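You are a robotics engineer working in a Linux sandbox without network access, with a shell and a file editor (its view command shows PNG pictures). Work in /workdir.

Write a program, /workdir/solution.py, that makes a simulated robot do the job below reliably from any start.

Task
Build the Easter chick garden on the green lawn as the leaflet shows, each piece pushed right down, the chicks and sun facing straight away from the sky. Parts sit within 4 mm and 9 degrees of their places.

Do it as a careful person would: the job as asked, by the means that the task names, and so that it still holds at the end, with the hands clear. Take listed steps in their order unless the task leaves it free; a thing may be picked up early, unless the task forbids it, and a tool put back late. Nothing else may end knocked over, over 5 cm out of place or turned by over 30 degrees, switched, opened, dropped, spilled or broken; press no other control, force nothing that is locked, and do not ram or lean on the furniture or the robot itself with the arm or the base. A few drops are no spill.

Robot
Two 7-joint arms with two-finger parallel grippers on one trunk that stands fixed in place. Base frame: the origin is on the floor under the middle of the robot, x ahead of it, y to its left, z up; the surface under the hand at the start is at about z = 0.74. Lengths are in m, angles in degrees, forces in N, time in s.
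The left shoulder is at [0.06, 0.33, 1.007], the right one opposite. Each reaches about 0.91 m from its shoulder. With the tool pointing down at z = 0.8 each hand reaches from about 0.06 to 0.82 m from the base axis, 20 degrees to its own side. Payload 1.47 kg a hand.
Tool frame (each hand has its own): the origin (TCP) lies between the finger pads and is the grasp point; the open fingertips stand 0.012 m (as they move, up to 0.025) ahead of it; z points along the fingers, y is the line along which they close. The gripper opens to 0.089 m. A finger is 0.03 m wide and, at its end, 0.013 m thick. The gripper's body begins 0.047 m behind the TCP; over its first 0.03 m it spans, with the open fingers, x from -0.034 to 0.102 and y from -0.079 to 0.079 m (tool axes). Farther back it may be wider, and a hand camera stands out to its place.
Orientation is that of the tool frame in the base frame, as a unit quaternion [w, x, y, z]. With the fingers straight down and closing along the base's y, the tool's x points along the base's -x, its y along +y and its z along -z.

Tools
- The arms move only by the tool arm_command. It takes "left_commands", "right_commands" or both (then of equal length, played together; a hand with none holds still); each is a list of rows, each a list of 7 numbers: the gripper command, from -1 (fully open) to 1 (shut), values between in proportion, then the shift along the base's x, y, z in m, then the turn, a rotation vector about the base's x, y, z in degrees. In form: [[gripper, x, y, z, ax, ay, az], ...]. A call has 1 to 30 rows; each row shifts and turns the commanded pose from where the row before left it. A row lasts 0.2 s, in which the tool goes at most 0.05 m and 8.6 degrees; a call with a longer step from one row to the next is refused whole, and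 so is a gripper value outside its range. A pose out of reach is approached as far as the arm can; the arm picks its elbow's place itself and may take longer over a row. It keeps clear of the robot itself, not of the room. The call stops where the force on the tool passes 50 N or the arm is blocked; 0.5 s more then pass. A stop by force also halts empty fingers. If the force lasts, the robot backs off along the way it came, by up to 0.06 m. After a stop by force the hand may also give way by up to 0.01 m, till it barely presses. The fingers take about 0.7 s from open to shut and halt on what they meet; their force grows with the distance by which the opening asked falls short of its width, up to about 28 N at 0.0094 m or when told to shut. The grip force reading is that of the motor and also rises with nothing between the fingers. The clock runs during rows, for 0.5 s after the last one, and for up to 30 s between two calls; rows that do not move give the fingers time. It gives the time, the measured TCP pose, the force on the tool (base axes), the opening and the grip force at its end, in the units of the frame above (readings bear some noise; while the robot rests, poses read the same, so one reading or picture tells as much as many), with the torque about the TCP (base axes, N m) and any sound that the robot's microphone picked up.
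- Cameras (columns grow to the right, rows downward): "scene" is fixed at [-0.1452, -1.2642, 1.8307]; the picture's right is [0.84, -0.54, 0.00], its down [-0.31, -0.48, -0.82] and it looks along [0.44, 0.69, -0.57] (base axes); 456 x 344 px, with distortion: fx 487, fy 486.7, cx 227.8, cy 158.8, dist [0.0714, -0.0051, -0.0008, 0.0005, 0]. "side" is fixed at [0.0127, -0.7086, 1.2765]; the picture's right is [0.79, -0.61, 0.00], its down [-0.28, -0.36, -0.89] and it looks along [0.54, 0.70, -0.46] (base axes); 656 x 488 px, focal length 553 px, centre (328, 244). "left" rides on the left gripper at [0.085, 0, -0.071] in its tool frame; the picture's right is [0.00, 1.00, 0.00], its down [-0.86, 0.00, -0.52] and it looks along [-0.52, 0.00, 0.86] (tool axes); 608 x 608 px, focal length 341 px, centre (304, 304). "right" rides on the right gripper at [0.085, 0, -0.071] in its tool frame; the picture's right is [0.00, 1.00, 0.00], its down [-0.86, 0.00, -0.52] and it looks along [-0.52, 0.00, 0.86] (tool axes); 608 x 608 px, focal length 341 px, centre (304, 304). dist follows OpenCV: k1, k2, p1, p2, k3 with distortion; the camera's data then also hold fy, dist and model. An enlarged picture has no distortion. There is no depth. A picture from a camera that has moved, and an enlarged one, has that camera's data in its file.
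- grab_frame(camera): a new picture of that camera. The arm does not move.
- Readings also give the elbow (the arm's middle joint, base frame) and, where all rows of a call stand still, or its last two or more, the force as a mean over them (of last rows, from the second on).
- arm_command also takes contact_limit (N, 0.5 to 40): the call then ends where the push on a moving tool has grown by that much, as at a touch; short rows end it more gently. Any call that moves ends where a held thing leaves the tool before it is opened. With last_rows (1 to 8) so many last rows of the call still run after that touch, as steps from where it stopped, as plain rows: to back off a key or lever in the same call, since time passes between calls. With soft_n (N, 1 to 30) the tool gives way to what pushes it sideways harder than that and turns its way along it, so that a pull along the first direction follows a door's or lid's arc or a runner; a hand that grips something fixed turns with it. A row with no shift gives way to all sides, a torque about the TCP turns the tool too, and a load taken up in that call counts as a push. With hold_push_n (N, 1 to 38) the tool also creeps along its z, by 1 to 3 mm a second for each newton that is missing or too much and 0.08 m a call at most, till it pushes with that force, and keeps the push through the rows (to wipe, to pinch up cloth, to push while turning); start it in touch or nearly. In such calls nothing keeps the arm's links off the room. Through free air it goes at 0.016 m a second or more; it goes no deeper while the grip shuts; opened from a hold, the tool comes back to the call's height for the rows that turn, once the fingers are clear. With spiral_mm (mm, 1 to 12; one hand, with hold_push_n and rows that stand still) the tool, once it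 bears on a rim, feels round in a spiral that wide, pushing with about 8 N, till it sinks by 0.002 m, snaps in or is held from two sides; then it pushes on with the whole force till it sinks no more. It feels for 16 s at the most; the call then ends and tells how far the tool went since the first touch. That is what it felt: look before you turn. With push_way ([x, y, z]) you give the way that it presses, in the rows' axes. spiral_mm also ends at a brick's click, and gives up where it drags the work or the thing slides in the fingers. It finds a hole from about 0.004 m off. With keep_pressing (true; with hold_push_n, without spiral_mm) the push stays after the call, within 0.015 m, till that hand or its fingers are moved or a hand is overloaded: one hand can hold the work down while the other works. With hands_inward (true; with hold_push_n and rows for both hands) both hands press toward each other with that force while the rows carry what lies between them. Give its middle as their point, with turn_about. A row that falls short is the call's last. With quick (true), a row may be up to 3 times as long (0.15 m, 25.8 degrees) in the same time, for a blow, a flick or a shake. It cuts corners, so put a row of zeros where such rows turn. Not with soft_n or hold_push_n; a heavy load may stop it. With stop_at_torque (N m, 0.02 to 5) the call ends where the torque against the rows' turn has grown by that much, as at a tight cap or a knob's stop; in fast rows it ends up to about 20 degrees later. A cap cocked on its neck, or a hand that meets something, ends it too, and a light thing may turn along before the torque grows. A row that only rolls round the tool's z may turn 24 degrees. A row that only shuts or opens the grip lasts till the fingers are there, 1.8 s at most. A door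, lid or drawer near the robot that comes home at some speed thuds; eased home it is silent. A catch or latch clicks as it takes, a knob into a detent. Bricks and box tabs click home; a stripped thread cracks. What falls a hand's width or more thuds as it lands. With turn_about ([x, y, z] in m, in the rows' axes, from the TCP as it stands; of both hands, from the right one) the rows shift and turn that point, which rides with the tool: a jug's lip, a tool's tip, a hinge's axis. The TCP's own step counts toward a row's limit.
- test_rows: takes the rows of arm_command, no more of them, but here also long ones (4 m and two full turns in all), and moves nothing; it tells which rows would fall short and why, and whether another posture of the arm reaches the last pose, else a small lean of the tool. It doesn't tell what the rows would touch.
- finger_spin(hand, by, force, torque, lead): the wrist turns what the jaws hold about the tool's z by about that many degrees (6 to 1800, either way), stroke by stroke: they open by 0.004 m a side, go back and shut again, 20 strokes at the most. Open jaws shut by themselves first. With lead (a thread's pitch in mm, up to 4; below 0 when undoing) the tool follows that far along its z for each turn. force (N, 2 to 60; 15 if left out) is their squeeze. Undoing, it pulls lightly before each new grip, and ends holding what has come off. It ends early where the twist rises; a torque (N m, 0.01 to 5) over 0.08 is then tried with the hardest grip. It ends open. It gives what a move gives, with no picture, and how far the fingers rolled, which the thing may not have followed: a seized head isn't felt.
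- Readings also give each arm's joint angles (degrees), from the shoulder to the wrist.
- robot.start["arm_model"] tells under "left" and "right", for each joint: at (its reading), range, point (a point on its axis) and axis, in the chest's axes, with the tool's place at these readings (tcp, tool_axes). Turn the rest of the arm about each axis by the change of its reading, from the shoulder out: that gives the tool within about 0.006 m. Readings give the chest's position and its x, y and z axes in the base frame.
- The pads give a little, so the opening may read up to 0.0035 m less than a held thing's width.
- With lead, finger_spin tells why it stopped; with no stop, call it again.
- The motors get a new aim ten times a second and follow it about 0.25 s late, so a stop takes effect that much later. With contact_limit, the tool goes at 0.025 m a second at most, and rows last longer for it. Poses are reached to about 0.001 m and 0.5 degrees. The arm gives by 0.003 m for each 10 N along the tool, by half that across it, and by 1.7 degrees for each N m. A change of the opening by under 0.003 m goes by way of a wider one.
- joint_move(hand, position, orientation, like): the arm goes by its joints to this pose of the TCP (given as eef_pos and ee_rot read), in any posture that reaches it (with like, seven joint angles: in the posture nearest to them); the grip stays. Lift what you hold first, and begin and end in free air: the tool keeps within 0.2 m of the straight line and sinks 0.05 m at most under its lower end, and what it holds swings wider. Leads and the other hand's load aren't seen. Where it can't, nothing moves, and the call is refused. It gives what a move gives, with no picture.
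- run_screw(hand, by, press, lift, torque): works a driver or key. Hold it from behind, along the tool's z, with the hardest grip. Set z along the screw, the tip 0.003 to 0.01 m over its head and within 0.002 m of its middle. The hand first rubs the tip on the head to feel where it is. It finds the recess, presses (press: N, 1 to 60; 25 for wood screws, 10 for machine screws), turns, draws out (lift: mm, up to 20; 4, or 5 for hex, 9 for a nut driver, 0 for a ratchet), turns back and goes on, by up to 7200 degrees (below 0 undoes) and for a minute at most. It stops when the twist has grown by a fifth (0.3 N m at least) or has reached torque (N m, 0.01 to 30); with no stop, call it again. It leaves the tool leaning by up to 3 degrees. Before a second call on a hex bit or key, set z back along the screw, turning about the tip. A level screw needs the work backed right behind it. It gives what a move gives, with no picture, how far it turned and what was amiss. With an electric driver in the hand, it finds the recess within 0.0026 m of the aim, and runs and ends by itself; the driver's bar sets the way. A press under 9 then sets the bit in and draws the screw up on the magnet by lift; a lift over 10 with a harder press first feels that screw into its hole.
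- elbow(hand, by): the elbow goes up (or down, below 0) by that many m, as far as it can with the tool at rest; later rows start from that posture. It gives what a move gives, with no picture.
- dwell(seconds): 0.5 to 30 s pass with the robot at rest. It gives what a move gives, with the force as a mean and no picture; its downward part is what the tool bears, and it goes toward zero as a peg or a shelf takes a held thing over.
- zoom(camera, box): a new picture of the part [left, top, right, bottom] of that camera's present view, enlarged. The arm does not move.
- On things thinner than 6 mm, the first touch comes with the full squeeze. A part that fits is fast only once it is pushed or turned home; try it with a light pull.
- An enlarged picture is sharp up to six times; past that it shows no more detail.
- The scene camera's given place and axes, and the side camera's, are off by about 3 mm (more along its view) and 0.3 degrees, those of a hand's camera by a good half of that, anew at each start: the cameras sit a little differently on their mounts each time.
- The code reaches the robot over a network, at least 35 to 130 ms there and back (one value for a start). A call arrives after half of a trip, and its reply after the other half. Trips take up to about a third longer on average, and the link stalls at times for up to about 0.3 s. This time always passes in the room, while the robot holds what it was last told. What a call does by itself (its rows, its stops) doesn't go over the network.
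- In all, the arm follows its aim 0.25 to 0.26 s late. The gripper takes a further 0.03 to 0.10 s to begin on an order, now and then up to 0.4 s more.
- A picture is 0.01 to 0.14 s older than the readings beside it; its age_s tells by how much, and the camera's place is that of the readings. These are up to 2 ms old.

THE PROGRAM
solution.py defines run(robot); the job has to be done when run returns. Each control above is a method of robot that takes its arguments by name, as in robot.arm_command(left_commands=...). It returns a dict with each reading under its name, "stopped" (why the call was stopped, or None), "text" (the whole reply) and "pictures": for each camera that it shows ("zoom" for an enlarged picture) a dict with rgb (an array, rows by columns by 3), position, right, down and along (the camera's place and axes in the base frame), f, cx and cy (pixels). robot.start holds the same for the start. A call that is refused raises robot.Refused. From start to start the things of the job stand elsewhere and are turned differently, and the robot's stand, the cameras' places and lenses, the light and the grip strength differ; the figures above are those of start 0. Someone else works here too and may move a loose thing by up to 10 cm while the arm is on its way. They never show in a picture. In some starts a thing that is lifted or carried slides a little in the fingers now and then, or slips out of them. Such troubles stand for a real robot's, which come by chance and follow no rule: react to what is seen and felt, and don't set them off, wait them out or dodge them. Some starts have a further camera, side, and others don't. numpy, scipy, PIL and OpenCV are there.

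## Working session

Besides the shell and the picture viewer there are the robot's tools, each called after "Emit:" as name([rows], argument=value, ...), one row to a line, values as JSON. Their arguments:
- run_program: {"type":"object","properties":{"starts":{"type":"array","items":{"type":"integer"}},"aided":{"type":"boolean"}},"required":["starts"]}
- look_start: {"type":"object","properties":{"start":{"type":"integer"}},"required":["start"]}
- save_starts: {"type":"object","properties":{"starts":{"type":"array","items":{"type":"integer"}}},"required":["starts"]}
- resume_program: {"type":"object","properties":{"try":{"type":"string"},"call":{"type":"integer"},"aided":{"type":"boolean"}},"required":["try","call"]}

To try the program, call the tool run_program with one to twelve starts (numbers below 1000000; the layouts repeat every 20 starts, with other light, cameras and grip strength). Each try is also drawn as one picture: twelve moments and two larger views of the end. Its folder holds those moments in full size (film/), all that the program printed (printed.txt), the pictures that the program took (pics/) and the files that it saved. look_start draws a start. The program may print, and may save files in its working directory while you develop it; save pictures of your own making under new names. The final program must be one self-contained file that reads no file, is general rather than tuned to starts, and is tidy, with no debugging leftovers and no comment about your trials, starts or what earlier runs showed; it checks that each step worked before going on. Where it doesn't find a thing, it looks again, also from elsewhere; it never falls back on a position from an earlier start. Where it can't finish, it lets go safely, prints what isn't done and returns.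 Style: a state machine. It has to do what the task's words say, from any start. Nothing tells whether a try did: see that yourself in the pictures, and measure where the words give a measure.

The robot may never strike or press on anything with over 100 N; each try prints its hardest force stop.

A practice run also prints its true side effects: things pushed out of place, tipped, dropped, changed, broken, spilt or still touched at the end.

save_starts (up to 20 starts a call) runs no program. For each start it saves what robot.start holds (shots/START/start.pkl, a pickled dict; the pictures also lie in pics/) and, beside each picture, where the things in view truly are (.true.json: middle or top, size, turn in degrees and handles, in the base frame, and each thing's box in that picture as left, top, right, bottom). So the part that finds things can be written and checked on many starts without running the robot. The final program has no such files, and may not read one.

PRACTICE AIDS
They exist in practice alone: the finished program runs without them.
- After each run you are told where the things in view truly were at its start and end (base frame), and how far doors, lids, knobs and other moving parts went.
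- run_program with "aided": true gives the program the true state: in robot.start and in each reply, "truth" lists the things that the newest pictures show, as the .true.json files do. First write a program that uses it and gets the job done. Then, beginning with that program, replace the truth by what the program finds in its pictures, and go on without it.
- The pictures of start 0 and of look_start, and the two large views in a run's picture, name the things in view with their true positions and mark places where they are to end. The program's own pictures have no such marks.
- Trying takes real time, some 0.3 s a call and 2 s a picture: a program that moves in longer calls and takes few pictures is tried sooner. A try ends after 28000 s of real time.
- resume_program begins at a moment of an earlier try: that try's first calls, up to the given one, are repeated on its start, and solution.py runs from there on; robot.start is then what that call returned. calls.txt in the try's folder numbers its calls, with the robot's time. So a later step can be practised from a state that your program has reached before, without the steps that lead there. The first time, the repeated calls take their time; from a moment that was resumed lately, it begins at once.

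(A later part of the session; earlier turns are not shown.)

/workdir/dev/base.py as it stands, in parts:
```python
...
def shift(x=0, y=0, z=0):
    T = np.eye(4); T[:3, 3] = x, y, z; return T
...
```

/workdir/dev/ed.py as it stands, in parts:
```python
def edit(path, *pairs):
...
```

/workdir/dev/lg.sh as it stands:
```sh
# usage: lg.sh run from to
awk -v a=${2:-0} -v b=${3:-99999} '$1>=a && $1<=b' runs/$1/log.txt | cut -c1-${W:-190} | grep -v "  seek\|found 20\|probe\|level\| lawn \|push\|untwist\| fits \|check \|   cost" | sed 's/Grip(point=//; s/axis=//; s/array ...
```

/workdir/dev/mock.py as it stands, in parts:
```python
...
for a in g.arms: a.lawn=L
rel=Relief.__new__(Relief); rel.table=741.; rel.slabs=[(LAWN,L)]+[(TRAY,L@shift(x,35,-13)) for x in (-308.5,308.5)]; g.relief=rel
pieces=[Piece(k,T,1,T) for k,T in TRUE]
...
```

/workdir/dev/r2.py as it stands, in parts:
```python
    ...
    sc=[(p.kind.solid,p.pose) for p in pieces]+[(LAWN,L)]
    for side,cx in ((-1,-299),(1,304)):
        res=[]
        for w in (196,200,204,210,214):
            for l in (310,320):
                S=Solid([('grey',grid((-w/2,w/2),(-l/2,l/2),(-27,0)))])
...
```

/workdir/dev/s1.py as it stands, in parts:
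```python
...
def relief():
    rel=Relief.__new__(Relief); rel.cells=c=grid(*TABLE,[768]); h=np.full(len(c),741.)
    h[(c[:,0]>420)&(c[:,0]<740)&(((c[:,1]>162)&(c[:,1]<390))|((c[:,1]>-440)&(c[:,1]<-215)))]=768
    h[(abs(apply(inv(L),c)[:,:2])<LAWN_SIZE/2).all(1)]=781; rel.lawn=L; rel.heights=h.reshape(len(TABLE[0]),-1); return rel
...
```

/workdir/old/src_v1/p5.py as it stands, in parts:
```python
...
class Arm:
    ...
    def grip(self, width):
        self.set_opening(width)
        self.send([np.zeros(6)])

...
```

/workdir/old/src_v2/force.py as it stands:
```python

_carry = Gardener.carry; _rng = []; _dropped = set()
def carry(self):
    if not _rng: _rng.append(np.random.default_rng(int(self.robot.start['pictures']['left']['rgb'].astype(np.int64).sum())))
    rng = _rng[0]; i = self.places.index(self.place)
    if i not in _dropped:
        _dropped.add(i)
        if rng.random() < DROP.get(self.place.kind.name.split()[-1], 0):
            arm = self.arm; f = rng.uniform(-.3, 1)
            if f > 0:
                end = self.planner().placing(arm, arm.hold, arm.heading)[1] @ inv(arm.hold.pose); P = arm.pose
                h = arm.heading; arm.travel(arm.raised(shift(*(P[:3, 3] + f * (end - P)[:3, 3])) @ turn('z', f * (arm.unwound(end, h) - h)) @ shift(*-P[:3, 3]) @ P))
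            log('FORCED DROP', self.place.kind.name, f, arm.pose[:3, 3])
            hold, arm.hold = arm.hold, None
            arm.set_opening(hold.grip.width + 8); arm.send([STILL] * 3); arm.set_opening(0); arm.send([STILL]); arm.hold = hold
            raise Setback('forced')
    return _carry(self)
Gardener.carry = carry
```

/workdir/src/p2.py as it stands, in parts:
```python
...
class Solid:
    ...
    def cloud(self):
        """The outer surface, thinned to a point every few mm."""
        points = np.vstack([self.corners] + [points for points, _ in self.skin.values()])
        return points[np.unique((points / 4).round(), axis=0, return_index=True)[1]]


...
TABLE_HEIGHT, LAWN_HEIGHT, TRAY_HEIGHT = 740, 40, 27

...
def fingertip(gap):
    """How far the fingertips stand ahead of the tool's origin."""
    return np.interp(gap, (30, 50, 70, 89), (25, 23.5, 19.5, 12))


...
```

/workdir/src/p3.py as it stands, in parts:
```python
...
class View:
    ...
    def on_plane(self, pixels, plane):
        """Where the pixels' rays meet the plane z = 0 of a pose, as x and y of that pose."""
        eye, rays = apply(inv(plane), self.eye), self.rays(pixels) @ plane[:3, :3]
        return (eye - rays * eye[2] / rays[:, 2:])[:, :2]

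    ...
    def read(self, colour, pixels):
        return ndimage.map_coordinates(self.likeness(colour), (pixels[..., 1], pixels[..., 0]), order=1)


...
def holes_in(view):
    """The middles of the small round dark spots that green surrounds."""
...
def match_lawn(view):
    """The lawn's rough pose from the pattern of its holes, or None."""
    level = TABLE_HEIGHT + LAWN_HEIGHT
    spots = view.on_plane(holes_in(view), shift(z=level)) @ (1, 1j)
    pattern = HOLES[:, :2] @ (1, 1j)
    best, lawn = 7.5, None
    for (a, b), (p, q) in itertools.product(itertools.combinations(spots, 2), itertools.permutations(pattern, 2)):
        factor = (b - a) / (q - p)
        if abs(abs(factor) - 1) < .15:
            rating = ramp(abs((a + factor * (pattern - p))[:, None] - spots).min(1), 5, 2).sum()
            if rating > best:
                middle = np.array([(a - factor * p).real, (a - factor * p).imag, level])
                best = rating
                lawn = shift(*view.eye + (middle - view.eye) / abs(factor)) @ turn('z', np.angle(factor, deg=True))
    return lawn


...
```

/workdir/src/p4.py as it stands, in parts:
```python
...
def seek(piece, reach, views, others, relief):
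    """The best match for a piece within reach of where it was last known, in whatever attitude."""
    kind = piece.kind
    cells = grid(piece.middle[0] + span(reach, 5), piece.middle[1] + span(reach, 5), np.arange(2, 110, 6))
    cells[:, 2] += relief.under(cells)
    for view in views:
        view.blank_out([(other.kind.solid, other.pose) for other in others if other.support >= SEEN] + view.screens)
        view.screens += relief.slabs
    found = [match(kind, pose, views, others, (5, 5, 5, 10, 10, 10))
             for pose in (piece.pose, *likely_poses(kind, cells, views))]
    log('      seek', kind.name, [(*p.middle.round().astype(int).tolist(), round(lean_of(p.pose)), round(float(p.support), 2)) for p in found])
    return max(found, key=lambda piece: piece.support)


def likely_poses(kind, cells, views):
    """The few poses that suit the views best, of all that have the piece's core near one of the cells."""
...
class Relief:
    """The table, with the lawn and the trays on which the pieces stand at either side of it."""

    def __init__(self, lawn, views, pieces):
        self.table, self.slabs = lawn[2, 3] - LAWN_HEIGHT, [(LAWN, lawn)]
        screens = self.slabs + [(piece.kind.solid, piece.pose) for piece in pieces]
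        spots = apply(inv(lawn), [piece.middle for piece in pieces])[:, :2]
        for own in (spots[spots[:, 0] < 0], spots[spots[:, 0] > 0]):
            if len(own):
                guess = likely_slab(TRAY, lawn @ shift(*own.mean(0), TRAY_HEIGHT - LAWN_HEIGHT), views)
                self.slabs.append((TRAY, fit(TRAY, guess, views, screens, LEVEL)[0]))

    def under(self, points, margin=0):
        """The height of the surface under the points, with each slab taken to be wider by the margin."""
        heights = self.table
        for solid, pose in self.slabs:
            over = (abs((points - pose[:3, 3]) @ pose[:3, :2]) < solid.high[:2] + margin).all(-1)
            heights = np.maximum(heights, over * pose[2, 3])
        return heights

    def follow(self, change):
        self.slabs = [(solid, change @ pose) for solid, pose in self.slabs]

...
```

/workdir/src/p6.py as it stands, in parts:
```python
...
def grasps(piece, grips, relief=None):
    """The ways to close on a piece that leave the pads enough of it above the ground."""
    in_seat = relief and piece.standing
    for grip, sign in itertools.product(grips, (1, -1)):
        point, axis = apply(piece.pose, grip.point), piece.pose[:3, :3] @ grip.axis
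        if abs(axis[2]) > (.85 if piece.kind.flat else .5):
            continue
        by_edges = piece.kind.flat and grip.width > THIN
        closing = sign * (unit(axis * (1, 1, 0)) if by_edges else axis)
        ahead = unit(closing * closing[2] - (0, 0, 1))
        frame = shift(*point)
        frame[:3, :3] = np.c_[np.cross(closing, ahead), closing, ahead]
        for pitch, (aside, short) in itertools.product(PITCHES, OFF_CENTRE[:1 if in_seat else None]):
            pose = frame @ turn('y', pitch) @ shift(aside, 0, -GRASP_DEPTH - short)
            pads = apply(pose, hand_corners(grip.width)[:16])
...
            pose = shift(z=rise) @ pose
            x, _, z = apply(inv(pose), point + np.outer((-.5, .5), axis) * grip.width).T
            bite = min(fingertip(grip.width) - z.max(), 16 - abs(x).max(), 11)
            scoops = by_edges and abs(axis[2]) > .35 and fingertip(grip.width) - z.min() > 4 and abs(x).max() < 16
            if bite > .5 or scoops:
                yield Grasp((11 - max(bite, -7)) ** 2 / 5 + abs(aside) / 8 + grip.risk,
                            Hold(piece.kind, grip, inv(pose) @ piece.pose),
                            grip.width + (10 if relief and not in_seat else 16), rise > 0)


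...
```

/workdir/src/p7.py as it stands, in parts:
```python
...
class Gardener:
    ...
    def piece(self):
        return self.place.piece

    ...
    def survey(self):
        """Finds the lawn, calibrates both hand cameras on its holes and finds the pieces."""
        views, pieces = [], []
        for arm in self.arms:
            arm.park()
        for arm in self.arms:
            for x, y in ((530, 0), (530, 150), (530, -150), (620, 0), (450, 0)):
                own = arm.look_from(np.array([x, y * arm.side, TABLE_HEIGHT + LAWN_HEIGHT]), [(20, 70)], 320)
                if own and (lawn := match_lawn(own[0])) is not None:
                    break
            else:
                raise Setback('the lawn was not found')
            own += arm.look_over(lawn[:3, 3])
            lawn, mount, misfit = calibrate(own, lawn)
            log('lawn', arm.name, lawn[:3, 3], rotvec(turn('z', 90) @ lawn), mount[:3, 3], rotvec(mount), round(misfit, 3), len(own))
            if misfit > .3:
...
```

Emit:
run_program(starts=[74,75,76,77,78], aided=true)

```text
start 74: the program ran to its end; ended at 2214 s after 799 calls; force stops 6, the hardest at 56 N; side effects: none; picture: runs/021_start74/film.png
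truly, at the start (base frame, m): sky backdrop middle [0.58, 0.367, 0.822], turned 0.0 degrees; foam sun middle [0.71, 0.215, 0.825], turned -90.0 degrees; picket panel middle [0.655, 0.321, 0.787], turned 0.0 degrees; picket panel middle [0.505, 0.321, 0.787], turned 0.0 degrees; picket panel middle [0.655, 0.276, 0.787], turned 0.0 degrees; picket panel middle [0.505, 0.276, 0.787], turned 0.0 degrees; card wicket middle [0.639, 0.215, 0.787], turned -90.0 degrees; raffia nest middle [0.55, 0.212, 0.772], turned -90.0 degrees; striped egg middle [0.46, 0.212, 0.783], turned -90.0 degrees; foam tulip middle [0.456, -0.405, 0.787], turned -90.0 degrees; foam tulip middle [0.58, -0.405, 0.787], turned -90.0 degrees; foam tulip middle [0.704, -0.405, 0.787], turned -90.0 degrees; foam tulip middle [0.518, -0.405, 0.787], turned -90.0 degrees; foam tulip middle [0.642, -0.405, 0.787], turned -90.0 degrees; chick body middle [0.471, -0.261, 0.783], turned -70.0 degrees; chick head middle [0.466, -0.337, 0.776], turned -120.0 degrees
truly, at the end (base frame, m): sky backdrop middle [0.581, 0.368, 0.822], turned 0.0 degrees; foam sun middle [0.713, 0.217, 0.825], turned -90.0 degrees; picket panel middle [0.657, 0.322, 0.787], turned 0.0 degrees; picket panel middle [0.507, 0.321, 0.787], turned 0.0 degrees; picket panel middle [0.657, 0.277, 0.787], turned 0.0 degrees; picket panel middle [0.507, 0.276, 0.787], turned 0.0 degrees; card wicket middle [0.643, 0.217, 0.787], turned -90.0 degrees; raffia nest middle [0.6, -0.02, 0.785], turned -90.0 degrees; striped egg middle [0.6, -0.019, 0.81], turned -85.0 degrees; foam tulip middle [0.495, -0.197, 0.756], turned 113.0 degrees; foam tulip middle [0.588, -0.404, 0.787], turned -90.0 degrees; foam tulip middle [0.712,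 -0.403, 0.787], turned -90.0 degrees; foam tulip middle [0.526, -0.404, 0.787], turned -90.0 degrees; foam tulip middle [0.609, 0.088, 0.8], turned -81.0 degrees; chick body middle [0.478, -0.261, 0.783], turned -69.0 degrees; chick head middle [0.473, -0.337, 0.776], turned -120.0 degrees
Setback in carry: forced
Setback in carry: forced
Setback in carry: forced
Setback in pick: the right arm stopped: stopped in row 1 (right hand): the force on the tool passed its limit at 50 N (the readings are from after the stop); the commanded pose is now the measured one
Setback in pick: the right arm stopped: stopped in row 1 (right hand): the force on the tool passed its limit at 50 N (the readings are from after the stop); the commanded pose is now the measured one
Setback in pick: the right arm stopped: stopped in row 1 (right hand): the force on the tool passed its limit at 56 N (the readings are from after the stop); the commanded pose is now the measured one
Setback in pick: the fingers met something on the way down
Setback in pick: the right arm stopped: stopped in row 1 (right hand): the force on the tool passed its limit at 50 N (the readings are from after the stop); the commanded pose is now the measured one
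Setback in pick: the right arm stopped: stopped in row 1 (right hand): the force on the tool passed its limit at 52 N (the readings are from after the stop); the commanded pose is now the measured one
Setback in pick: the right arm stopped: stopped in row 1 (right hand): the force on the tool passed its limit at 50 N (the readings are from after the stop); the commanded pose is now the measured one
Setback in carry: forced
undone [8]
end 2214.1 setbacks ['forced', 'forced', 'forced', 'the right arm stopped: stopped in row 1 (right han', 'the right arm stopped: stopped in row 1 (right han', 'the right arm stopped: stopped in row 1 (right han', 'the fingers met something on the way down', 'the right arm stopped: stopped in row 1 (right han', 'the right arm stopped: stopped in row 1 (right han', 'the right arm stopped: stopped in row 1 (right han', 'forced']

start 75: the program ran to its end; ended at 2590 s after 874 calls; force stops 0; side effects: none; picture: runs/021_start75/film.png
truly, at the start (base frame, m): sky backdrop middle [0.58, 0.367, 0.822], turned 0.0 degrees; foam sun middle [0.71, 0.215, 0.825], turned -90.0 degrees; picket panel middle [0.655, 0.321, 0.787], turned 0.0 degrees; picket panel middle [0.505, 0.321, 0.787], turned 0.0 degrees; picket panel middle [0.655, 0.276, 0.787], turned 0.0 degrees; picket panel middle [0.505, 0.276, 0.787], turned 0.0 degrees; card wicket middle [0.639, 0.215, 0.787], turned -90.0 degrees; raffia nest middle [0.55, 0.212, 0.772], turned -90.0 degrees; striped egg middle [0.46, 0.212, 0.783], turned -90.0 degrees; foam tulip middle [0.456, -0.405, 0.787], turned -90.0 degrees; foam tulip middle [0.58, -0.405, 0.787], turned -90.0 degrees; foam tulip middle [0.704, -0.405, 0.787], turned -90.0 degrees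; foam tulip middle [0.518, -0.405, 0.787], turned -90.0 degrees; foam tulip middle [0.642, -0.405, 0.787], turned -90.0 degrees; chick body middle [0.471, -0.261, 0.783], turned -70.0 degrees; chick head middle [0.466, -0.337, 0.776], turned -120.0 degrees
truly, at the end (base frame, m): sky backdrop middle [0.58, 0.367, 0.822], turned 0.0 degrees; foam sun middle [0.71, 0.215, 0.825], turned -90.0 degrees; picket panel middle [0.655, 0.32, 0.787], turned 0.0 degrees; picket panel middle [0.505, 0.32, 0.787], turned 0.0 degrees; picket panel middle [0.655, 0.275, 0.787], turned 0.0 degrees; picket panel middle [0.505, 0.275, 0.787], turned 0.0 degrees; card wicket middle [0.64, 0.215, 0.787], turned -90.0 degrees; raffia nest middle [0.596, -0.021, 0.785], turned -89.0 degrees; striped egg middle [0.596, -0.021, 0.81], turned 91.0 degrees; foam tulip middle [0.504, -0.193, 0.756], turned 96.0 degrees; foam tulip middle [0.58, -0.405, 0.787], turned -90.0 degrees; foam tulip middle [0.704, -0.405, 0.787], turned -90.0 degrees; foam tulip middle [0.518, -0.405, 0.787], turned -90.0 degrees; foam tulip middle [0.605, 0.087, 0.8], turned -17.0 degrees; chick body middle [0.472, -0.262, 0.783], turned -70.0 degrees; chick head middle [0.466, -0.338, 0.776], turned -120.0 degrees
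Setback in carry: forced
Setback in carry: forced
Setback in carry: forced
Setback in carry: forced
Setback in pick: the fingers met something on the way down
Setback in pick: the fingers met something on the way down
undone [8]
end 2590.1 setbacks ['forced', 'forced', 'forced', 'forced', 'the fingers met something on the way down', 'the fingers met something on the way down']

start 76: the program ran to its end; ended at 1462 s after 541 calls; force stops 0; side effects: none; picture: runs/021_start76/film.png
truly, at the start (base frame, m): sky backdrop middle [0.58, 0.367, 0.822], turned 0.0 degrees; foam sun middle [0.71, 0.215, 0.825], turned -90.0 degrees; picket panel middle [0.655, 0.321, 0.787], turned 0.0 degrees; picket panel middle [0.505, 0.321, 0.787], turned 0.0 degrees; picket panel middle [0.655, 0.276, 0.787], turned 0.0 degrees; picket panel middle [0.505, 0.276, 0.787], turned 0.0 degrees; card wicket middle [0.639, 0.215, 0.787], turned -90.0 degrees; raffia nest middle [0.55, 0.212, 0.772], turned -90.0 degrees; striped egg middle [0.46, 0.212, 0.783], turned -90.0 degrees; foam tulip middle [0.456, -0.405, 0.787], turned -90.0 degrees; foam tulip middle [0.58, -0.405, 0.787], turned -90.0 degrees; foam tulip middle [0.704, -0.405, 0.787], turned -90.0 degrees; foam tulip middle [0.518, -0.405, 0.787], turned -90.0 degrees; foam tulip middle [0.642, -0.405, 0.787], turned -90.0 degrees; chick body middle [0.471, -0.261, 0.783], turned -70.0 degrees; chick head middle [0.466, -0.337, 0.776], turned -120.0 degrees
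truly, at the end (base frame, m): sky backdrop middle [0.58, 0.367, 0.822], turned 0.0 degrees; foam sun middle [0.709, 0.215, 0.825], turned -90.0 degrees; picket panel middle [0.654, 0.32, 0.787], turned 0.0 degrees; picket panel middle [0.504, 0.32, 0.787], turned 0.0 degrees; picket panel middle [0.654, 0.275, 0.787], turned 0.0 degrees; picket panel middle [0.504, 0.275, 0.787], turned 0.0 degrees; card wicket middle [0.639, 0.215, 0.787], turned -90.0 degrees; raffia nest middle [0.594, -0.02, 0.785], turned -89.0 degrees; striped egg middle [0.593, -0.02, 0.81], turned -47.0 degrees; foam tulip middle [0.485, -0.136, 0.8], turned 19.0 degrees; foam tulip middle [0.578, -0.405, 0.787], turned -90.0 degrees; foam tulip middle [0.702, -0.405, 0.787], turned -90.0 degrees; foam tulip middle [0.516, -0.405, 0.787], turned -90.0 degrees; foam tulip middle [0.604, 0.088, 0.8], turned 103.0 degrees; chick body middle [0.47, -0.261, 0.783], turned -70.0 degrees; chick head middle [0.464, -0.337, 0.776], turned -120.0 degrees
Setback in carry: forced
Setback in carry: forced
Setback in carry: forced
Setback in carry: forced
undone []
end 1461.8 setbacks ['forced', 'forced', 'forced', 'forced']

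start 77: the program ran to its end; ended at 2079 s after 779 calls; force stops 3, the hardest at 50 N; side effects: none; picture: runs/021_start77/film.png
truly, at the start (base frame, m): sky backdrop middle [0.58, 0.367, 0.822], turned 0.0 degrees; foam sun middle [0.71, 0.215, 0.825], turned -90.0 degrees; picket panel middle [0.655, 0.321, 0.787], turned 0.0 degrees; picket panel middle [0.505, 0.321, 0.787], turned 0.0 degrees; picket panel middle [0.655, 0.276, 0.787], turned 0.0 degrees; picket panel middle [0.505, 0.276, 0.787], turned 0.0 degrees; card wicket middle [0.639, 0.215, 0.787], turned -90.0 degrees; raffia nest middle [0.55, 0.212, 0.772], turned -90.0 degrees; striped egg middle [0.46, 0.212, 0.783], turned -90.0 degrees; foam tulip middle [0.456, -0.405, 0.787], turned -90.0 degrees; foam tulip middle [0.58, -0.405, 0.787], turned -90.0 degrees; foam tulip middle [0.704, -0.405, 0.787], turned -90.0 degrees; foam tulip middle [0.518, -0.405, 0.787], turned -90.0 degrees; foam tulip middle [0.642, -0.405, 0.787], turned -90.0 degrees; chick body middle [0.471, -0.261, 0.783], turned -70.0 degrees; chick head middle [0.466, -0.337, 0.776], turned -120.0 degrees
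truly, at the end (base frame, m): sky backdrop middle [0.58, 0.368, 0.822], turned 0.0 degrees; foam sun middle [0.711, 0.216, 0.825], turned -90.0 degrees; picket panel middle [0.655, 0.32, 0.787], turned 0.0 degrees; picket panel middle [0.505, 0.32, 0.787], turned 0.0 degrees; picket panel middle [0.655, 0.275, 0.787], turned 0.0 degrees; picket panel middle [0.505, 0.275, 0.787], turned 0.0 degrees; card wicket middle [0.641, 0.215, 0.787], turned -90.0 degrees; raffia nest middle [0.596, -0.021, 0.785], turned -91.0 degrees; striped egg middle [0.596, -0.021, 0.81], turned 179.0 degrees; foam tulip middle [0.485, -0.136, 0.8], turned 70.0 degrees; foam tulip middle [0.582, -0.405, 0.787], turned -90.0 degrees; foam tulip middle [0.705, -0.404, 0.787], turned -90.0 degrees; foam tulip middle [0.52, -0.405, 0.787], turned -90.0 degrees; foam tulip middle [0.605, 0.087, 0.8], turned -41.0 degrees; chick body middle [0.472, -0.261, 0.783], turned -70.0 degrees; chick head middle [0.467, -0.337, 0.776], turned -120.0 degrees
Setback in carry: forced
Setback in carry: forced
Setback in carry: forced
Setback in pick: the right arm stopped: stopped in row 1 (right hand): the force on the tool passed its limit at 50 N (the readings are from after the stop); the commanded pose is now the measured one
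Setback in pick: the right arm stopped: stopped in row 1 (right hand): the force on the tool passed its limit at 50 N (the readings are from after the stop); the commanded pose is now the measured one
Setback in pick: the right arm stopped: stopped in row 1 (right hand): the force on the tool passed its limit at 50 N (the readings are from after the stop); the commanded pose is now the measured one
Setback in carry: forced
undone []
end 2079.2 setbacks ['forced', 'forced', 'forced', 'the right arm stopped: stopped in row 1 (right han', 'the right arm stopped: stopped in row 1 (right han', 'the right arm stopped: stopped in row 1 (right han', 'forced']

start 78: the program ran to its end; ended at 1737 s after 638 calls; force stops 0; side effects: none; picture: runs/021_start78/film.png
truly, at the start (base frame, m): sky backdrop middle [0.58, 0.367, 0.822], turned 0.0 degrees; foam sun middle [0.71, 0.215, 0.825], turned -90.0 degrees; picket panel middle [0.655, 0.321, 0.787], turned 0.0 degrees; picket panel middle [0.505, 0.321, 0.787], turned 0.0 degrees; picket panel middle [0.655, 0.276, 0.787], turned 0.0 degrees; picket panel middle [0.505, 0.276, 0.787], turned 0.0 degrees; card wicket middle [0.639, 0.215, 0.787], turned -90.0 degrees; raffia nest middle [0.55, 0.212, 0.772], turned -90.0 degrees; striped egg middle [0.46, 0.212, 0.783], turned -90.0 degrees; foam tulip middle [0.456, -0.405, 0.787], turned -90.0 degrees; foam tulip middle [0.58, -0.405, 0.787], turned -90.0 degrees; foam tulip middle [0.704, -0.405, 0.787], turned -90.0 degrees; foam tulip middle [0.518, -0.405, 0.787], turned -90.0 degrees; foam tulip middle [0.642, -0.405, 0.787], turned -90.0 degrees; chick body middle [0.471, -0.261, 0.783], turned -70.0 degrees; chick head middle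 [0.466, -0.337, 0.776], turned -120.0 degrees
truly, at the end (base frame, m): sky backdrop middle [0.58, 0.367, 0.822], turned 0.0 degrees; foam sun middle [0.71, 0.215, 0.825], turned -90.0 degrees; picket panel middle [0.655, 0.32, 0.787], turned 0.0 degrees; picket panel middle [0.505, 0.32, 0.787], turned 0.0 degrees; picket panel middle [0.655, 0.275, 0.787], turned 0.0 degrees; picket panel middle [0.505, 0.275, 0.787], turned 0.0 degrees; card wicket middle [0.64, 0.215, 0.787], turned -90.0 degrees; raffia nest middle [0.595, -0.021, 0.785], turned -91.0 degrees; striped egg middle [0.595, -0.021, 0.81], turned 12.0 degrees; foam tulip middle [0.483, -0.137, 0.8], turned 88.0 degrees; foam tulip middle [0.58, -0.405, 0.787], turned -90.0 degrees; foam tulip middle [0.704, -0.405, 0.787], turned -90.0 degrees; foam tulip middle [0.518, -0.405, 0.787], turned -90.0 degrees; foam tulip middle [0.606, 0.087, 0.8], turned -64.0 degrees; chick body middle [0.471, -0.262, 0.783], turned -70.0 degrees; chick head middle [0.466, -0.338, 0.776], turned -120.0 degrees
Setback in carry: forced
Setback in carry: forced
Setback in carry: forced
Setback in carry: forced
Setback in pick: the fingers met something on the way down
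undone []
end 1736.9 setbacks ['forced', 'forced', 'forced', 'forced', 'the fingers met something on the way down']
```

```bash
cd /workdir; for s in 74 75 77 78; do echo "--- $s"; W=230 sh dev/lg.sh 021_start$s | grep -a "found\|pick\|ground\|gap\|SETB\|held\|carry\|no room" | grep -av "carry forced\|gap 0.. at" | awk '/tulip|Grip|width=(6|7)[0-9]|ground|SETB|found/' | sed 's/stopped in row 1.*limit at//; s/(the readings.*//; s/cost [0-9.]* heading/h/; s/ front \[[^]]*\]//' | cut -c1-200 | head -44; done
```

```text
--- 74
 268 #100 found [498. 151.8 761.9] up [-1. -0. -0.1] 0.66 true [-0. 0.2 1.1] yaw 139 tilt 95
 502 #184 found [460.5 211.5 782.5] up [-0. 0.1 1. ] 0.85 true [-0.5 0.5 0.5] yaw 139 tilt 0
 695 #257 found [ 561.5 -205.7 782.9] up [-0. -0. 1.] 0.81 true [ 0.5 -0.3 0.1] yaw 84 tilt 0
 930 #343 found [ 470. -200. 756.4] up [-0.9 -0.3 0.2] 0.77 true [-0. -0. -0.4] yaw -129 tilt 81
 956 #348 pick right h -90.08 lean 0.01 ([ 1.5, -5.2, 18.7]), array([ 0. , 0.3, -0.9]), width=70, risk=300) False seen True [-0. 0.1 -0. ] 0.68
 968 #356 SETBACK pick the right arm stopped:  50 N 
 1061 #389 found [ 480.2 -199.3 756.2] up [-0.9 -0.3 0.2] 0.8 true [-0.2 -0.7 -0.2] yaw -127 tilt 81
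 1081 #393 pick right h -269.84 lean 0.01 ([ 1. , -5.6, 18.5]), array([ 0.1, 0.3, -0.9]), width=70, risk=300) False seen True [-0.4 0.3 -0. ] 0.74
 1092 #400 SETBACK pick the right arm stopped:  50 N 
 1185 #432 found [ 484.9 -199.1 755.8] up [-0.9 -0.3 0.2] 0.81 true [0.1 0.1 0.2] yaw -159 tilt 81
 1211 #437 pick right h -89.84 lean 0.01 ([-2.1, -5.2, 18.5]), array([ 0.3, 0.2, -0.9]), width=69, risk=300) False seen True [ 0.2 -0.2 0. ] 0.67
 1221 #444 SETBACK pick the right arm stopped:  56 N 
 1313 #477 found [ 487. -199. 755.9] up [-0.9 -0.3 0.2] 0.82 true [0. 0. 0.1] yaw 160 tilt 81
 1335 #481 pick right h -269.67 lean 15.0 ([-1.5, -4.3, 19.7]), array([ 0.3, 0. , -0.9]), width=70, risk=304) False seen True [ 0.2 0.1 -0. ] 0.75
 1340 #485 SETBACK pick the fingers met something on the way down
 1439 #519 found [ 487. -199.3 756.1] up [-0.9 -0.3 0.2] 0.79 true [ 0. 0.3 -0.1] yaw -41 tilt 81
 1465 #524 pick right h -89.84 lean 0.01 ([ 5.5, 0.8, 18.6]), array([-0.3, 0.1, -0.9]), width=69, risk=300) False seen True [ 0. 0.3 -0. ] 0.69
 1476 #531 SETBACK pick the right arm stopped:  50 N 
 1565 #562 found [ 492.4 -198.2 756.2] up [-0.9 -0.3 0.2] 0.81 true [ 0.6 -0.8 -0.2] yaw -57 tilt 81
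 1586 #566 pick right h -269.84 lean 0.0 ([ 5.7, -0.8, 18.5]), array([-0.3, 0.2, -0.9]), width=70, risk=300) False seen True [-0.2 0.2 -0. ] 0.71
 1597 #574 SETBACK pick the right arm stopped:  52 N 
 1696 #608 found [ 495.5 -201. 756.4] up [-0.9 -0.3 0.2] 0.82 true [ 0.5 -0. -0.4] yaw 169 tilt 81
 1720 #614 pick right h -269.84 lean 0.0 ([-4.3, -3.9, 18.5]), array([ 0.4, 0.1, -0.9]), width=69, risk=300) False seen True [-0. 0.1 -0. ] 0.73
 1731 #622 SETBACK pick the right arm stopped:  50 N 
 1829 #656 found [ 495. -196.4 756.6] up [-0.9 -0.3 0.2] 0.82 true [ 0. -0.6 -0.6] yaw 175 tilt 81
 2006 #723 found [ 528.7 -203. 769. ] up [-0.1 -0. 1. ] 0.67 true [ -55.7 -134. 7. ] yaw -47 tilt 0
 2046 #732 ground True 0.7 30.3 [-2.1, -1.6, 3.2]
 2214 #799 found [ 495.1 -196.2 756.7] up [-0.9 -0.3 0.1] 0.83 true [-0.1 -0.8 -0.7] yaw 175 tilt 81
--- 75
 268 #98 found [462.1 158.2 763.6] up [-1. -0. -0.1] 0.7 true [-0.1 -0.2 -0.6] yaw -125 tilt 95
 509 #181 found [459.6 210.7 783. ] up [0. 0.1 1. ] 0.89 true [0.4 1.3 0. ] yaw 125 tilt 0
 761 #277 found [ 505.4 -219.5 770.7] up [ 0.8 -0.4 0.5] 0.9 true [-0.4 -0.5 -0.7] yaw -59 tilt 63
 795 #286 ground False 0.1 22.3 [1.0, 3.5, 2.3]
 980 #358 found [ 503.6 -193.1 759.7] up [-1. -0.2 0. ] 0.89 true [ 0.4 0.1 -0.7] yaw -84 tilt 90
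 1178 #432 found [ 509.2 -209.9 761.7] up [-0.3 0.7 0.6] 0.86 true [ -43.2 -128.1 14.3] yaw 37 tilt 0
 1213 #438 SETBACK pick the fingers met something on the way down
 1307 #471 found [ 478.6 -200.4 735.4] up [0.1 0.1 1. ] 0.47 true [26.4 5.4 20.6] yaw -19 tilt 82
 1404 #501 found [ 509. -209.2 761.6] up [-0.4 0.6 0.7] 0.86 true [ -43. -128.8 14.4] yaw 35 tilt 0
 1444 #507 SETBACK pick the fingers met something on the way down
 1536 #538 found [ 504.6 -195. 757.1] up [-1. -0.2 0.2] 0.57 true [ 0.4 -0. -1.1] yaw 96 tilt 82
 1633 #568 found [ 505.8 -207.4 762.5] up [-0.2 0.2 1. ] 0.87 true [ -39.8 -130.6 13.5] yaw 4 tilt 0
 1673 #577 ground True 0.72 29.8 [0.5, 0.6, -0.1]
 1829 #628 found [ 503.5 -193. 757.1] up [-1. -0.2 0.2] 0.84 true [ 0.5 -0. -1.1] yaw -164 tilt 81
 1922 #658 found [ 533.2 -121.2 798.7] up [-0.6 -0.8 -0. ] 0.7 true [ -67.2 -216.8 -22.7] yaw 18 tilt 0
 1964 #669 ground True 0.42 30.7 [0.1, 0.3, 0.3]
 2123 #722 found [ 503.6 -193.1 757.2] up [-1. -0.2 0.2] 0.85 true [ 0.4 0.1 -1.2] yaw -164 tilt 81
 2216 #752 found [517.5 -78.8 796.3] up [-0.7 0.5 -0.5] 0.68 true [ -51.5 -259.2 -20.3] yaw 22 tilt 0
 2262 #763 ground True 0.65 32.0 [1.6, 0.0, 2.1]
 2379 #803 found [ 524.1 -107. 798.8] up [-0.9 0.4 -0. ] 0.68 true [ -58.1 -231. -22.8] yaw 99 tilt 0
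 2419 #814 ground True 0.38 30.0 [-0.3, 0.4, 0.6]
 2590 #874 found [ 503.5 -193. 756.6] up [-1. -0.2 0.2] 0.82 true [ 0.5 0. -0.6] yaw 76 tilt 81
--- 77
 265 #102 found [538.6 152.8 761.9] up [ 1. -0. -0.1] 0.69 true [ 0.4 -0.8 1.1] yaw -161 tilt 95
 495 #182 found [459.4 212.4 782.3] up [-0. 0.1 1. ] 0.87 true [-0.4 -0.4 0.7] yaw -166 tilt 0
 686 #257 found [ 504.6 -208.8 782.8] up [0. 0. 1.] 0.87 true [-0.6 -0.2 0.2] yaw -102 tilt 0
 905 #337 found [ 502.9 -195. 756.6] up [ 1. -0.1 0.2] 0.81 true [-0.9 0. -0.6] yaw 53 tilt 81
 930 #342 pick right h -90.16 lean 0.02 ([ 1.4, -4.3, 19.1]), array([ 0.1, -0.1, 1. ]), width=71, risk=304) False seen True [ 0.4 -0.2 0. ] 0.58
 941 #350 SETBACK pick the right arm stopped:  50 N 
 1036 #385 found [ 498.5 -198.4 756.1] up [1. 0. 0.2] 0.86 true [-0.5 -0.6 -0.1] yaw 56 tilt 81
 1057 #389 pick right h -270.16 lean 0.02 ([ 2.5, -3.2, 19. ]), array([ 0.1, -0.1, 1. ]), width=71, risk=300) False seen True [-0. -0. -0.] 0.84
 1068 #397 SETBACK pick the right arm stopped:  50 N 
 1166 #431 found [ 478.7 -197.3 756.2] up [1. 0. 0.1] 0.85 true [-0.7 0.3 -0.2] yaw 169 tilt 81
 1192 #436 pick right h -90.16 lean 0.02 ([ 1.2, 4.1, 18.9]), array([0.1, 0.1, 1. ]), width=71, risk=300) False seen True [-0.1 0.7 0. ] 0.7
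 1203 #444 SETBACK pick the right arm stopped:  50 N 
 1290 #475 found [ 463. -205.8 756. ] up [1. 0. 0.2] 0.93 true [-1. -0.2 -0. ] yaw -89 tilt 81
 1319 #480 pick right h -90.08 lean 0.02 ([ 3.4, 2.5, 19. ]), array([0.1, 0.1, 1. ]), width=71, risk=300) False seen True [ 0.5 0.1 -0. ] 0.85
 1445 #525 found [529.5 -99.9 789. ] up [-1. 0. 0.2] 0.95 true [-0.5 -0.1 0. ] yaw -88 tilt 81
 1482 #536 ground True 0.09 22.0 [-1.1, -0.3, 2.6]
 1725 #642 found [ 463.7 -210.4 761.2] up [-0.6 0.4 0.7] 0.71 true [ 3.3 -126.6 14.8] yaw -10 tilt 0
 1774 #653 ground True 0.65 31.8 [-0.1, 0.2, 0.3]
 1977 #730 found [ 576.3 -339.3 775.8] up [-0.1 0.2 1. ] 0.84 true [-109.3 2.3 0.2] yaw 135 tilt 0
--- 78
 270 #101 found [511.5 159.6 763.5] up [-1. 0. -0.1] 0.67 true [ 0.5 -0.6 -0.5] yaw -133 tilt 95
 510 #185 found [459.6 211. 783.1] up [-0. 0.1 1. ] 0.84 true [ 0.4 1. -0.1] yaw -49 tilt 0
 714 #264 found [ 512.4 -221.3 770.6] up [ 0.7 -0.5 0.5] 0.91 true [-0.4 0.3 -0.6] yaw -100 tilt 63
 755 #276 ground True 0.13 22.1 [1.7, 2.7, 3.0]
 958 #364 found [ 571.6 -221.2 771.4] up [ 0.7 -0.5 0.4] 0.95 true [-0.6 0.2 -0.4] yaw -129 tilt 66
 999 #375 ground True 0.0 5.9 [1.1, 0.4, -0.1]
 1179 #455 ground True 1.07 30.5 [-0.9, 0.5, 3.9]
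 1289 #495 found [ 533.8 -209.6 760.5] up [-0.7 -0.1 0.7] 0.67 true [ -67.8 -128.4 15.5] yaw -44 tilt 0
 1324 #503 SETBACK pick the fingers met something on the way down
 1424 #537 found [ 537.3 -209.9 758.2] up [-0. 0.7 0.7] 0.76 true [ -71.3 -128.1 17.8] yaw 71 tilt 0
 1468 #548 ground True 0.64 30.6 [-0.2, 0.3, 0.4]
 1628 #599 found [498.5 -59.7 794.1] up [-0.8 -0.6 0.1] 0.72 true [ -32.5 -278.3 -18.1] yaw -18 tilt 0
 1664 #609 ground True 0.61 31.0 [-2.2, 0.1, 4.9]
```

```bash
cd /workdir; grep -n "TABLE_HEIGHT\|LAWN_HEIGHT\|TRAY_HEIGHT" src/p*.py | cut -c1-170; cat > /tmp/e8.py <<'EOF'
exec(open('dev/ed.py').read())
edit('src/p2.py',
("TABLE_HEIGHT, LAWN_HEIGHT, TRAY_HEIGHT = 740, 40, 27", "LAWN_HEIGHT, TRAY_HEIGHT = 33, 20   # above the board that they lie on\nLAWN_LEVEL = 780                    # roughly, above the floor"))
import re
for f in ('src/p3.py','src/p5.py','src/p7.py'):
    s=open(f).read(); s=s.replace('TABLE_HEIGHT + LAWN_HEIGHT','LAWN_LEVEL'); open(f,'w').write(s)
edit('src/p3.py',
("""    level = LAWN_LEVEL
    spots = view.on_plane(holes_in(view), shift(z=level)) @ (1, 1j)""","""    spots = view.on_plane(holes_in(view), shift(z=LAWN_LEVEL)) @ (1, 1j)"""),
("(a - factor * p).imag, level])","(a - factor * p).imag, LAWN_LEVEL])"))
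s=open('src/p4.py').read().replace('self.table','self.board').replace('"""The table, with the lawn','"""The board, with the lawn'); open('src/p4.py','w').write(s)
edit('src/p4.py',
("""    return max(found, key=lambda piece: piece.support)


def likely_poses""", """    return max(found, key=lambda piece: piece.support * relief.bears(piece))


def likely_poses"""),
("""    def follow(self, change):
""", '''    def bears(self, piece):
        """Whether a piece is above the surface, but for its peg or tab."""
        points = piece.points[piece.kind.solid.cloud[:, 2] > 0]
        return (self.under(points, -4) - points[:, 2]).max() < 12

    def follow(self, change):
'''))
edit('src/p6.py',
("""            rise = max(0, (relief.under(pads, 1.5) - pads[:, 2]).max()) if relief else 0
            pose = shift(z=rise) @ pose
""", """            sunk = (relief.under(pads, 1.5) - pads[:, 2]).max() if relief else -np.inf
            pose = shift(z=max(0, sunk)) @ pose
            grounded = not in_seat and sunk > fingertip(grip.width) - fingertip(0) - 1.5
"""),
("else 16), rise > 0)", "else 16), grounded)"))
s=open('dev/mock.py').read().replace('rel.table=741.','rel.board=748.'); open('dev/mock.py','w').write(s)
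EOF
python /tmp/e8.py; sh build.sh; cd dev; sed -i 's/for w in (196,200,204,210,214)/for w in (206,210,214,217,220)/; s/(-27,0)/(-20,0)/; s/((-1,-299),(1,304))/((-1,-308),(1,308))/; s/for l in (310,320)/for l in (310,314)/' r2.py; python r2.py 018_start54 018_start61 018_start55 | sed 's/np.float64//g'
```

```text
src/p2.py:191:TABLE_HEIGHT, LAWN_HEIGHT, TRAY_HEIGHT = 740, 40, 27
src/p3.py:287:    level = TABLE_HEIGHT + LAWN_HEIGHT
src/p4.py:8:GROUND, TRAY = slab(PLAIN, (800, 800), 40), slab('grey', TRAY_SIZE, TRAY_HEIGHT)
src/p4.py:9:LAWN, TURF = slab(PLAIN, LAWN_SIZE, LAWN_HEIGHT), slab('green', LAWN_SIZE, 20)
src/p4.py:166:        self.table, self.slabs = lawn[2, 3] - LAWN_HEIGHT, [(LAWN, lawn)]
src/p4.py:171:                guess = likely_slab(TRAY, lawn @ shift(*own.mean(0), TRAY_HEIGHT - LAWN_HEIGHT), views)
src/p5.py:47:        self.lawn = shift(z=TABLE_HEIGHT + LAWN_HEIGHT + 5)   # the lawn's pose as this arm measures it
src/p7.py:179:                own = arm.look_from(np.array([x, y * arm.side, TABLE_HEIGHT + LAWN_HEIGHT]), [(20, 70)], 320)
src/p7.py:191:        level = np.mean([arm.lawn[2, 3] for arm in self.arms]) - LAWN_HEIGHT + TRAY_HEIGHT
src/p7.py:515:                    arm.feel(shift(z=arm.lawn[2, 3] - LAWN_HEIGHT - arm.pose[2, 3]) @ arm.pose, step=4, limit=4)
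2002 solution.py
018_start54 [((0.713), 210, 314, [-304.1, 35.4, -12.7]), ((0.703), 206, 314, [-302.1, 35.5, -12.7]), ((0.699), 217, 314, [-307.6, 35.6, -12.7])]
018_start54 [((0.551), 214, 314, [306.1, 34.1, -12.4]), ((0.529), 214, 310, [306.0, 35.8, -12.3]), ((0.436), 217, 314, [307.6, 34.2, -12.6])]
018_start61 [((0.612), 210, 310, [-304.3, 34.1, -11.7]), ((0.608), 206, 310, [-302.3, 34.1, -11.7]), ((0.599), 220, 310, [-309.3, 34.1, -11.7])]
018_start61 [((0.517), 214, 314, [306.3, 35.1, -12.6]), ((0.511), 214, 310, [306.3, 36.1, -12.4]), ((0.442), 210, 310, [305.7, 35.9, -11.8])]
018_start55 [((0.632), 220, 310, [-309.6, 34.2, -11.7]), ((0.625), 217, 310, [-308.1, 34.3, -11.7]), ((0.622), 210, 310, [-304.6, 34.3, -11.7])]
018_start55 [((0.618), 214, 314, [305.9, 34.1, -12.5]), ((0.607), 214, 310, [305.8, 35.9, -12.3]), ((0.583), 210, 310, [303.8, 35.8, -12.0])]
```

```bash
cd /workdir; ls; cat build.sh; wc -l src/*.py; grep -n "TRAY_SIZE\|TRAY_" src/*.py
```

```text
__pycache__
an1.py
an2.py
an3.py
an4.py
best4.pkl
build.sh
dev
lib0.py
lib1.py
mont.py
old
pics
pp.sh
runs
shots
solution.py
src
start0
sv.py
sv2.py
v
cd /workdir && cat src/p[1-9].py src/dbg.py > solution.py
if [ -n "$1" ]; then echo "DROP = dict($1)" >> solution.py; cat src/force.py >> solution.py; fi
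python -m py_compile solution.py && wc -l solution.py
    49 src/dbg.py
    47 src/force.py
   108 src/p1.py
   226 src/p2.py
   320 src/p3.py
   198 src/p4.py
   314 src/p5.py
   265 src/p6.py
   522 src/p7.py
  2049 total
src/p2.py:190:LAWN_SIZE, TRAY_SIZE = np.array([320, 220]), np.array([217, 310])
src/p2.py:191:LAWN_HEIGHT, TRAY_HEIGHT = 33, 20   # above the board that they lie on
src/p4.py:8:GROUND, TRAY = slab(PLAIN, (800, 800), 40), slab('grey', TRAY_SIZE, TRAY_HEIGHT)
src/p4.py:171:                guess = likely_slab(TRAY, lawn @ shift(*own.mean(0), TRAY_HEIGHT - LAWN_HEIGHT), views)
src/p7.py:191:        level = np.mean([arm.lawn[2, 3] for arm in self.arms]) - LAWN_HEIGHT + TRAY_HEIGHT
```

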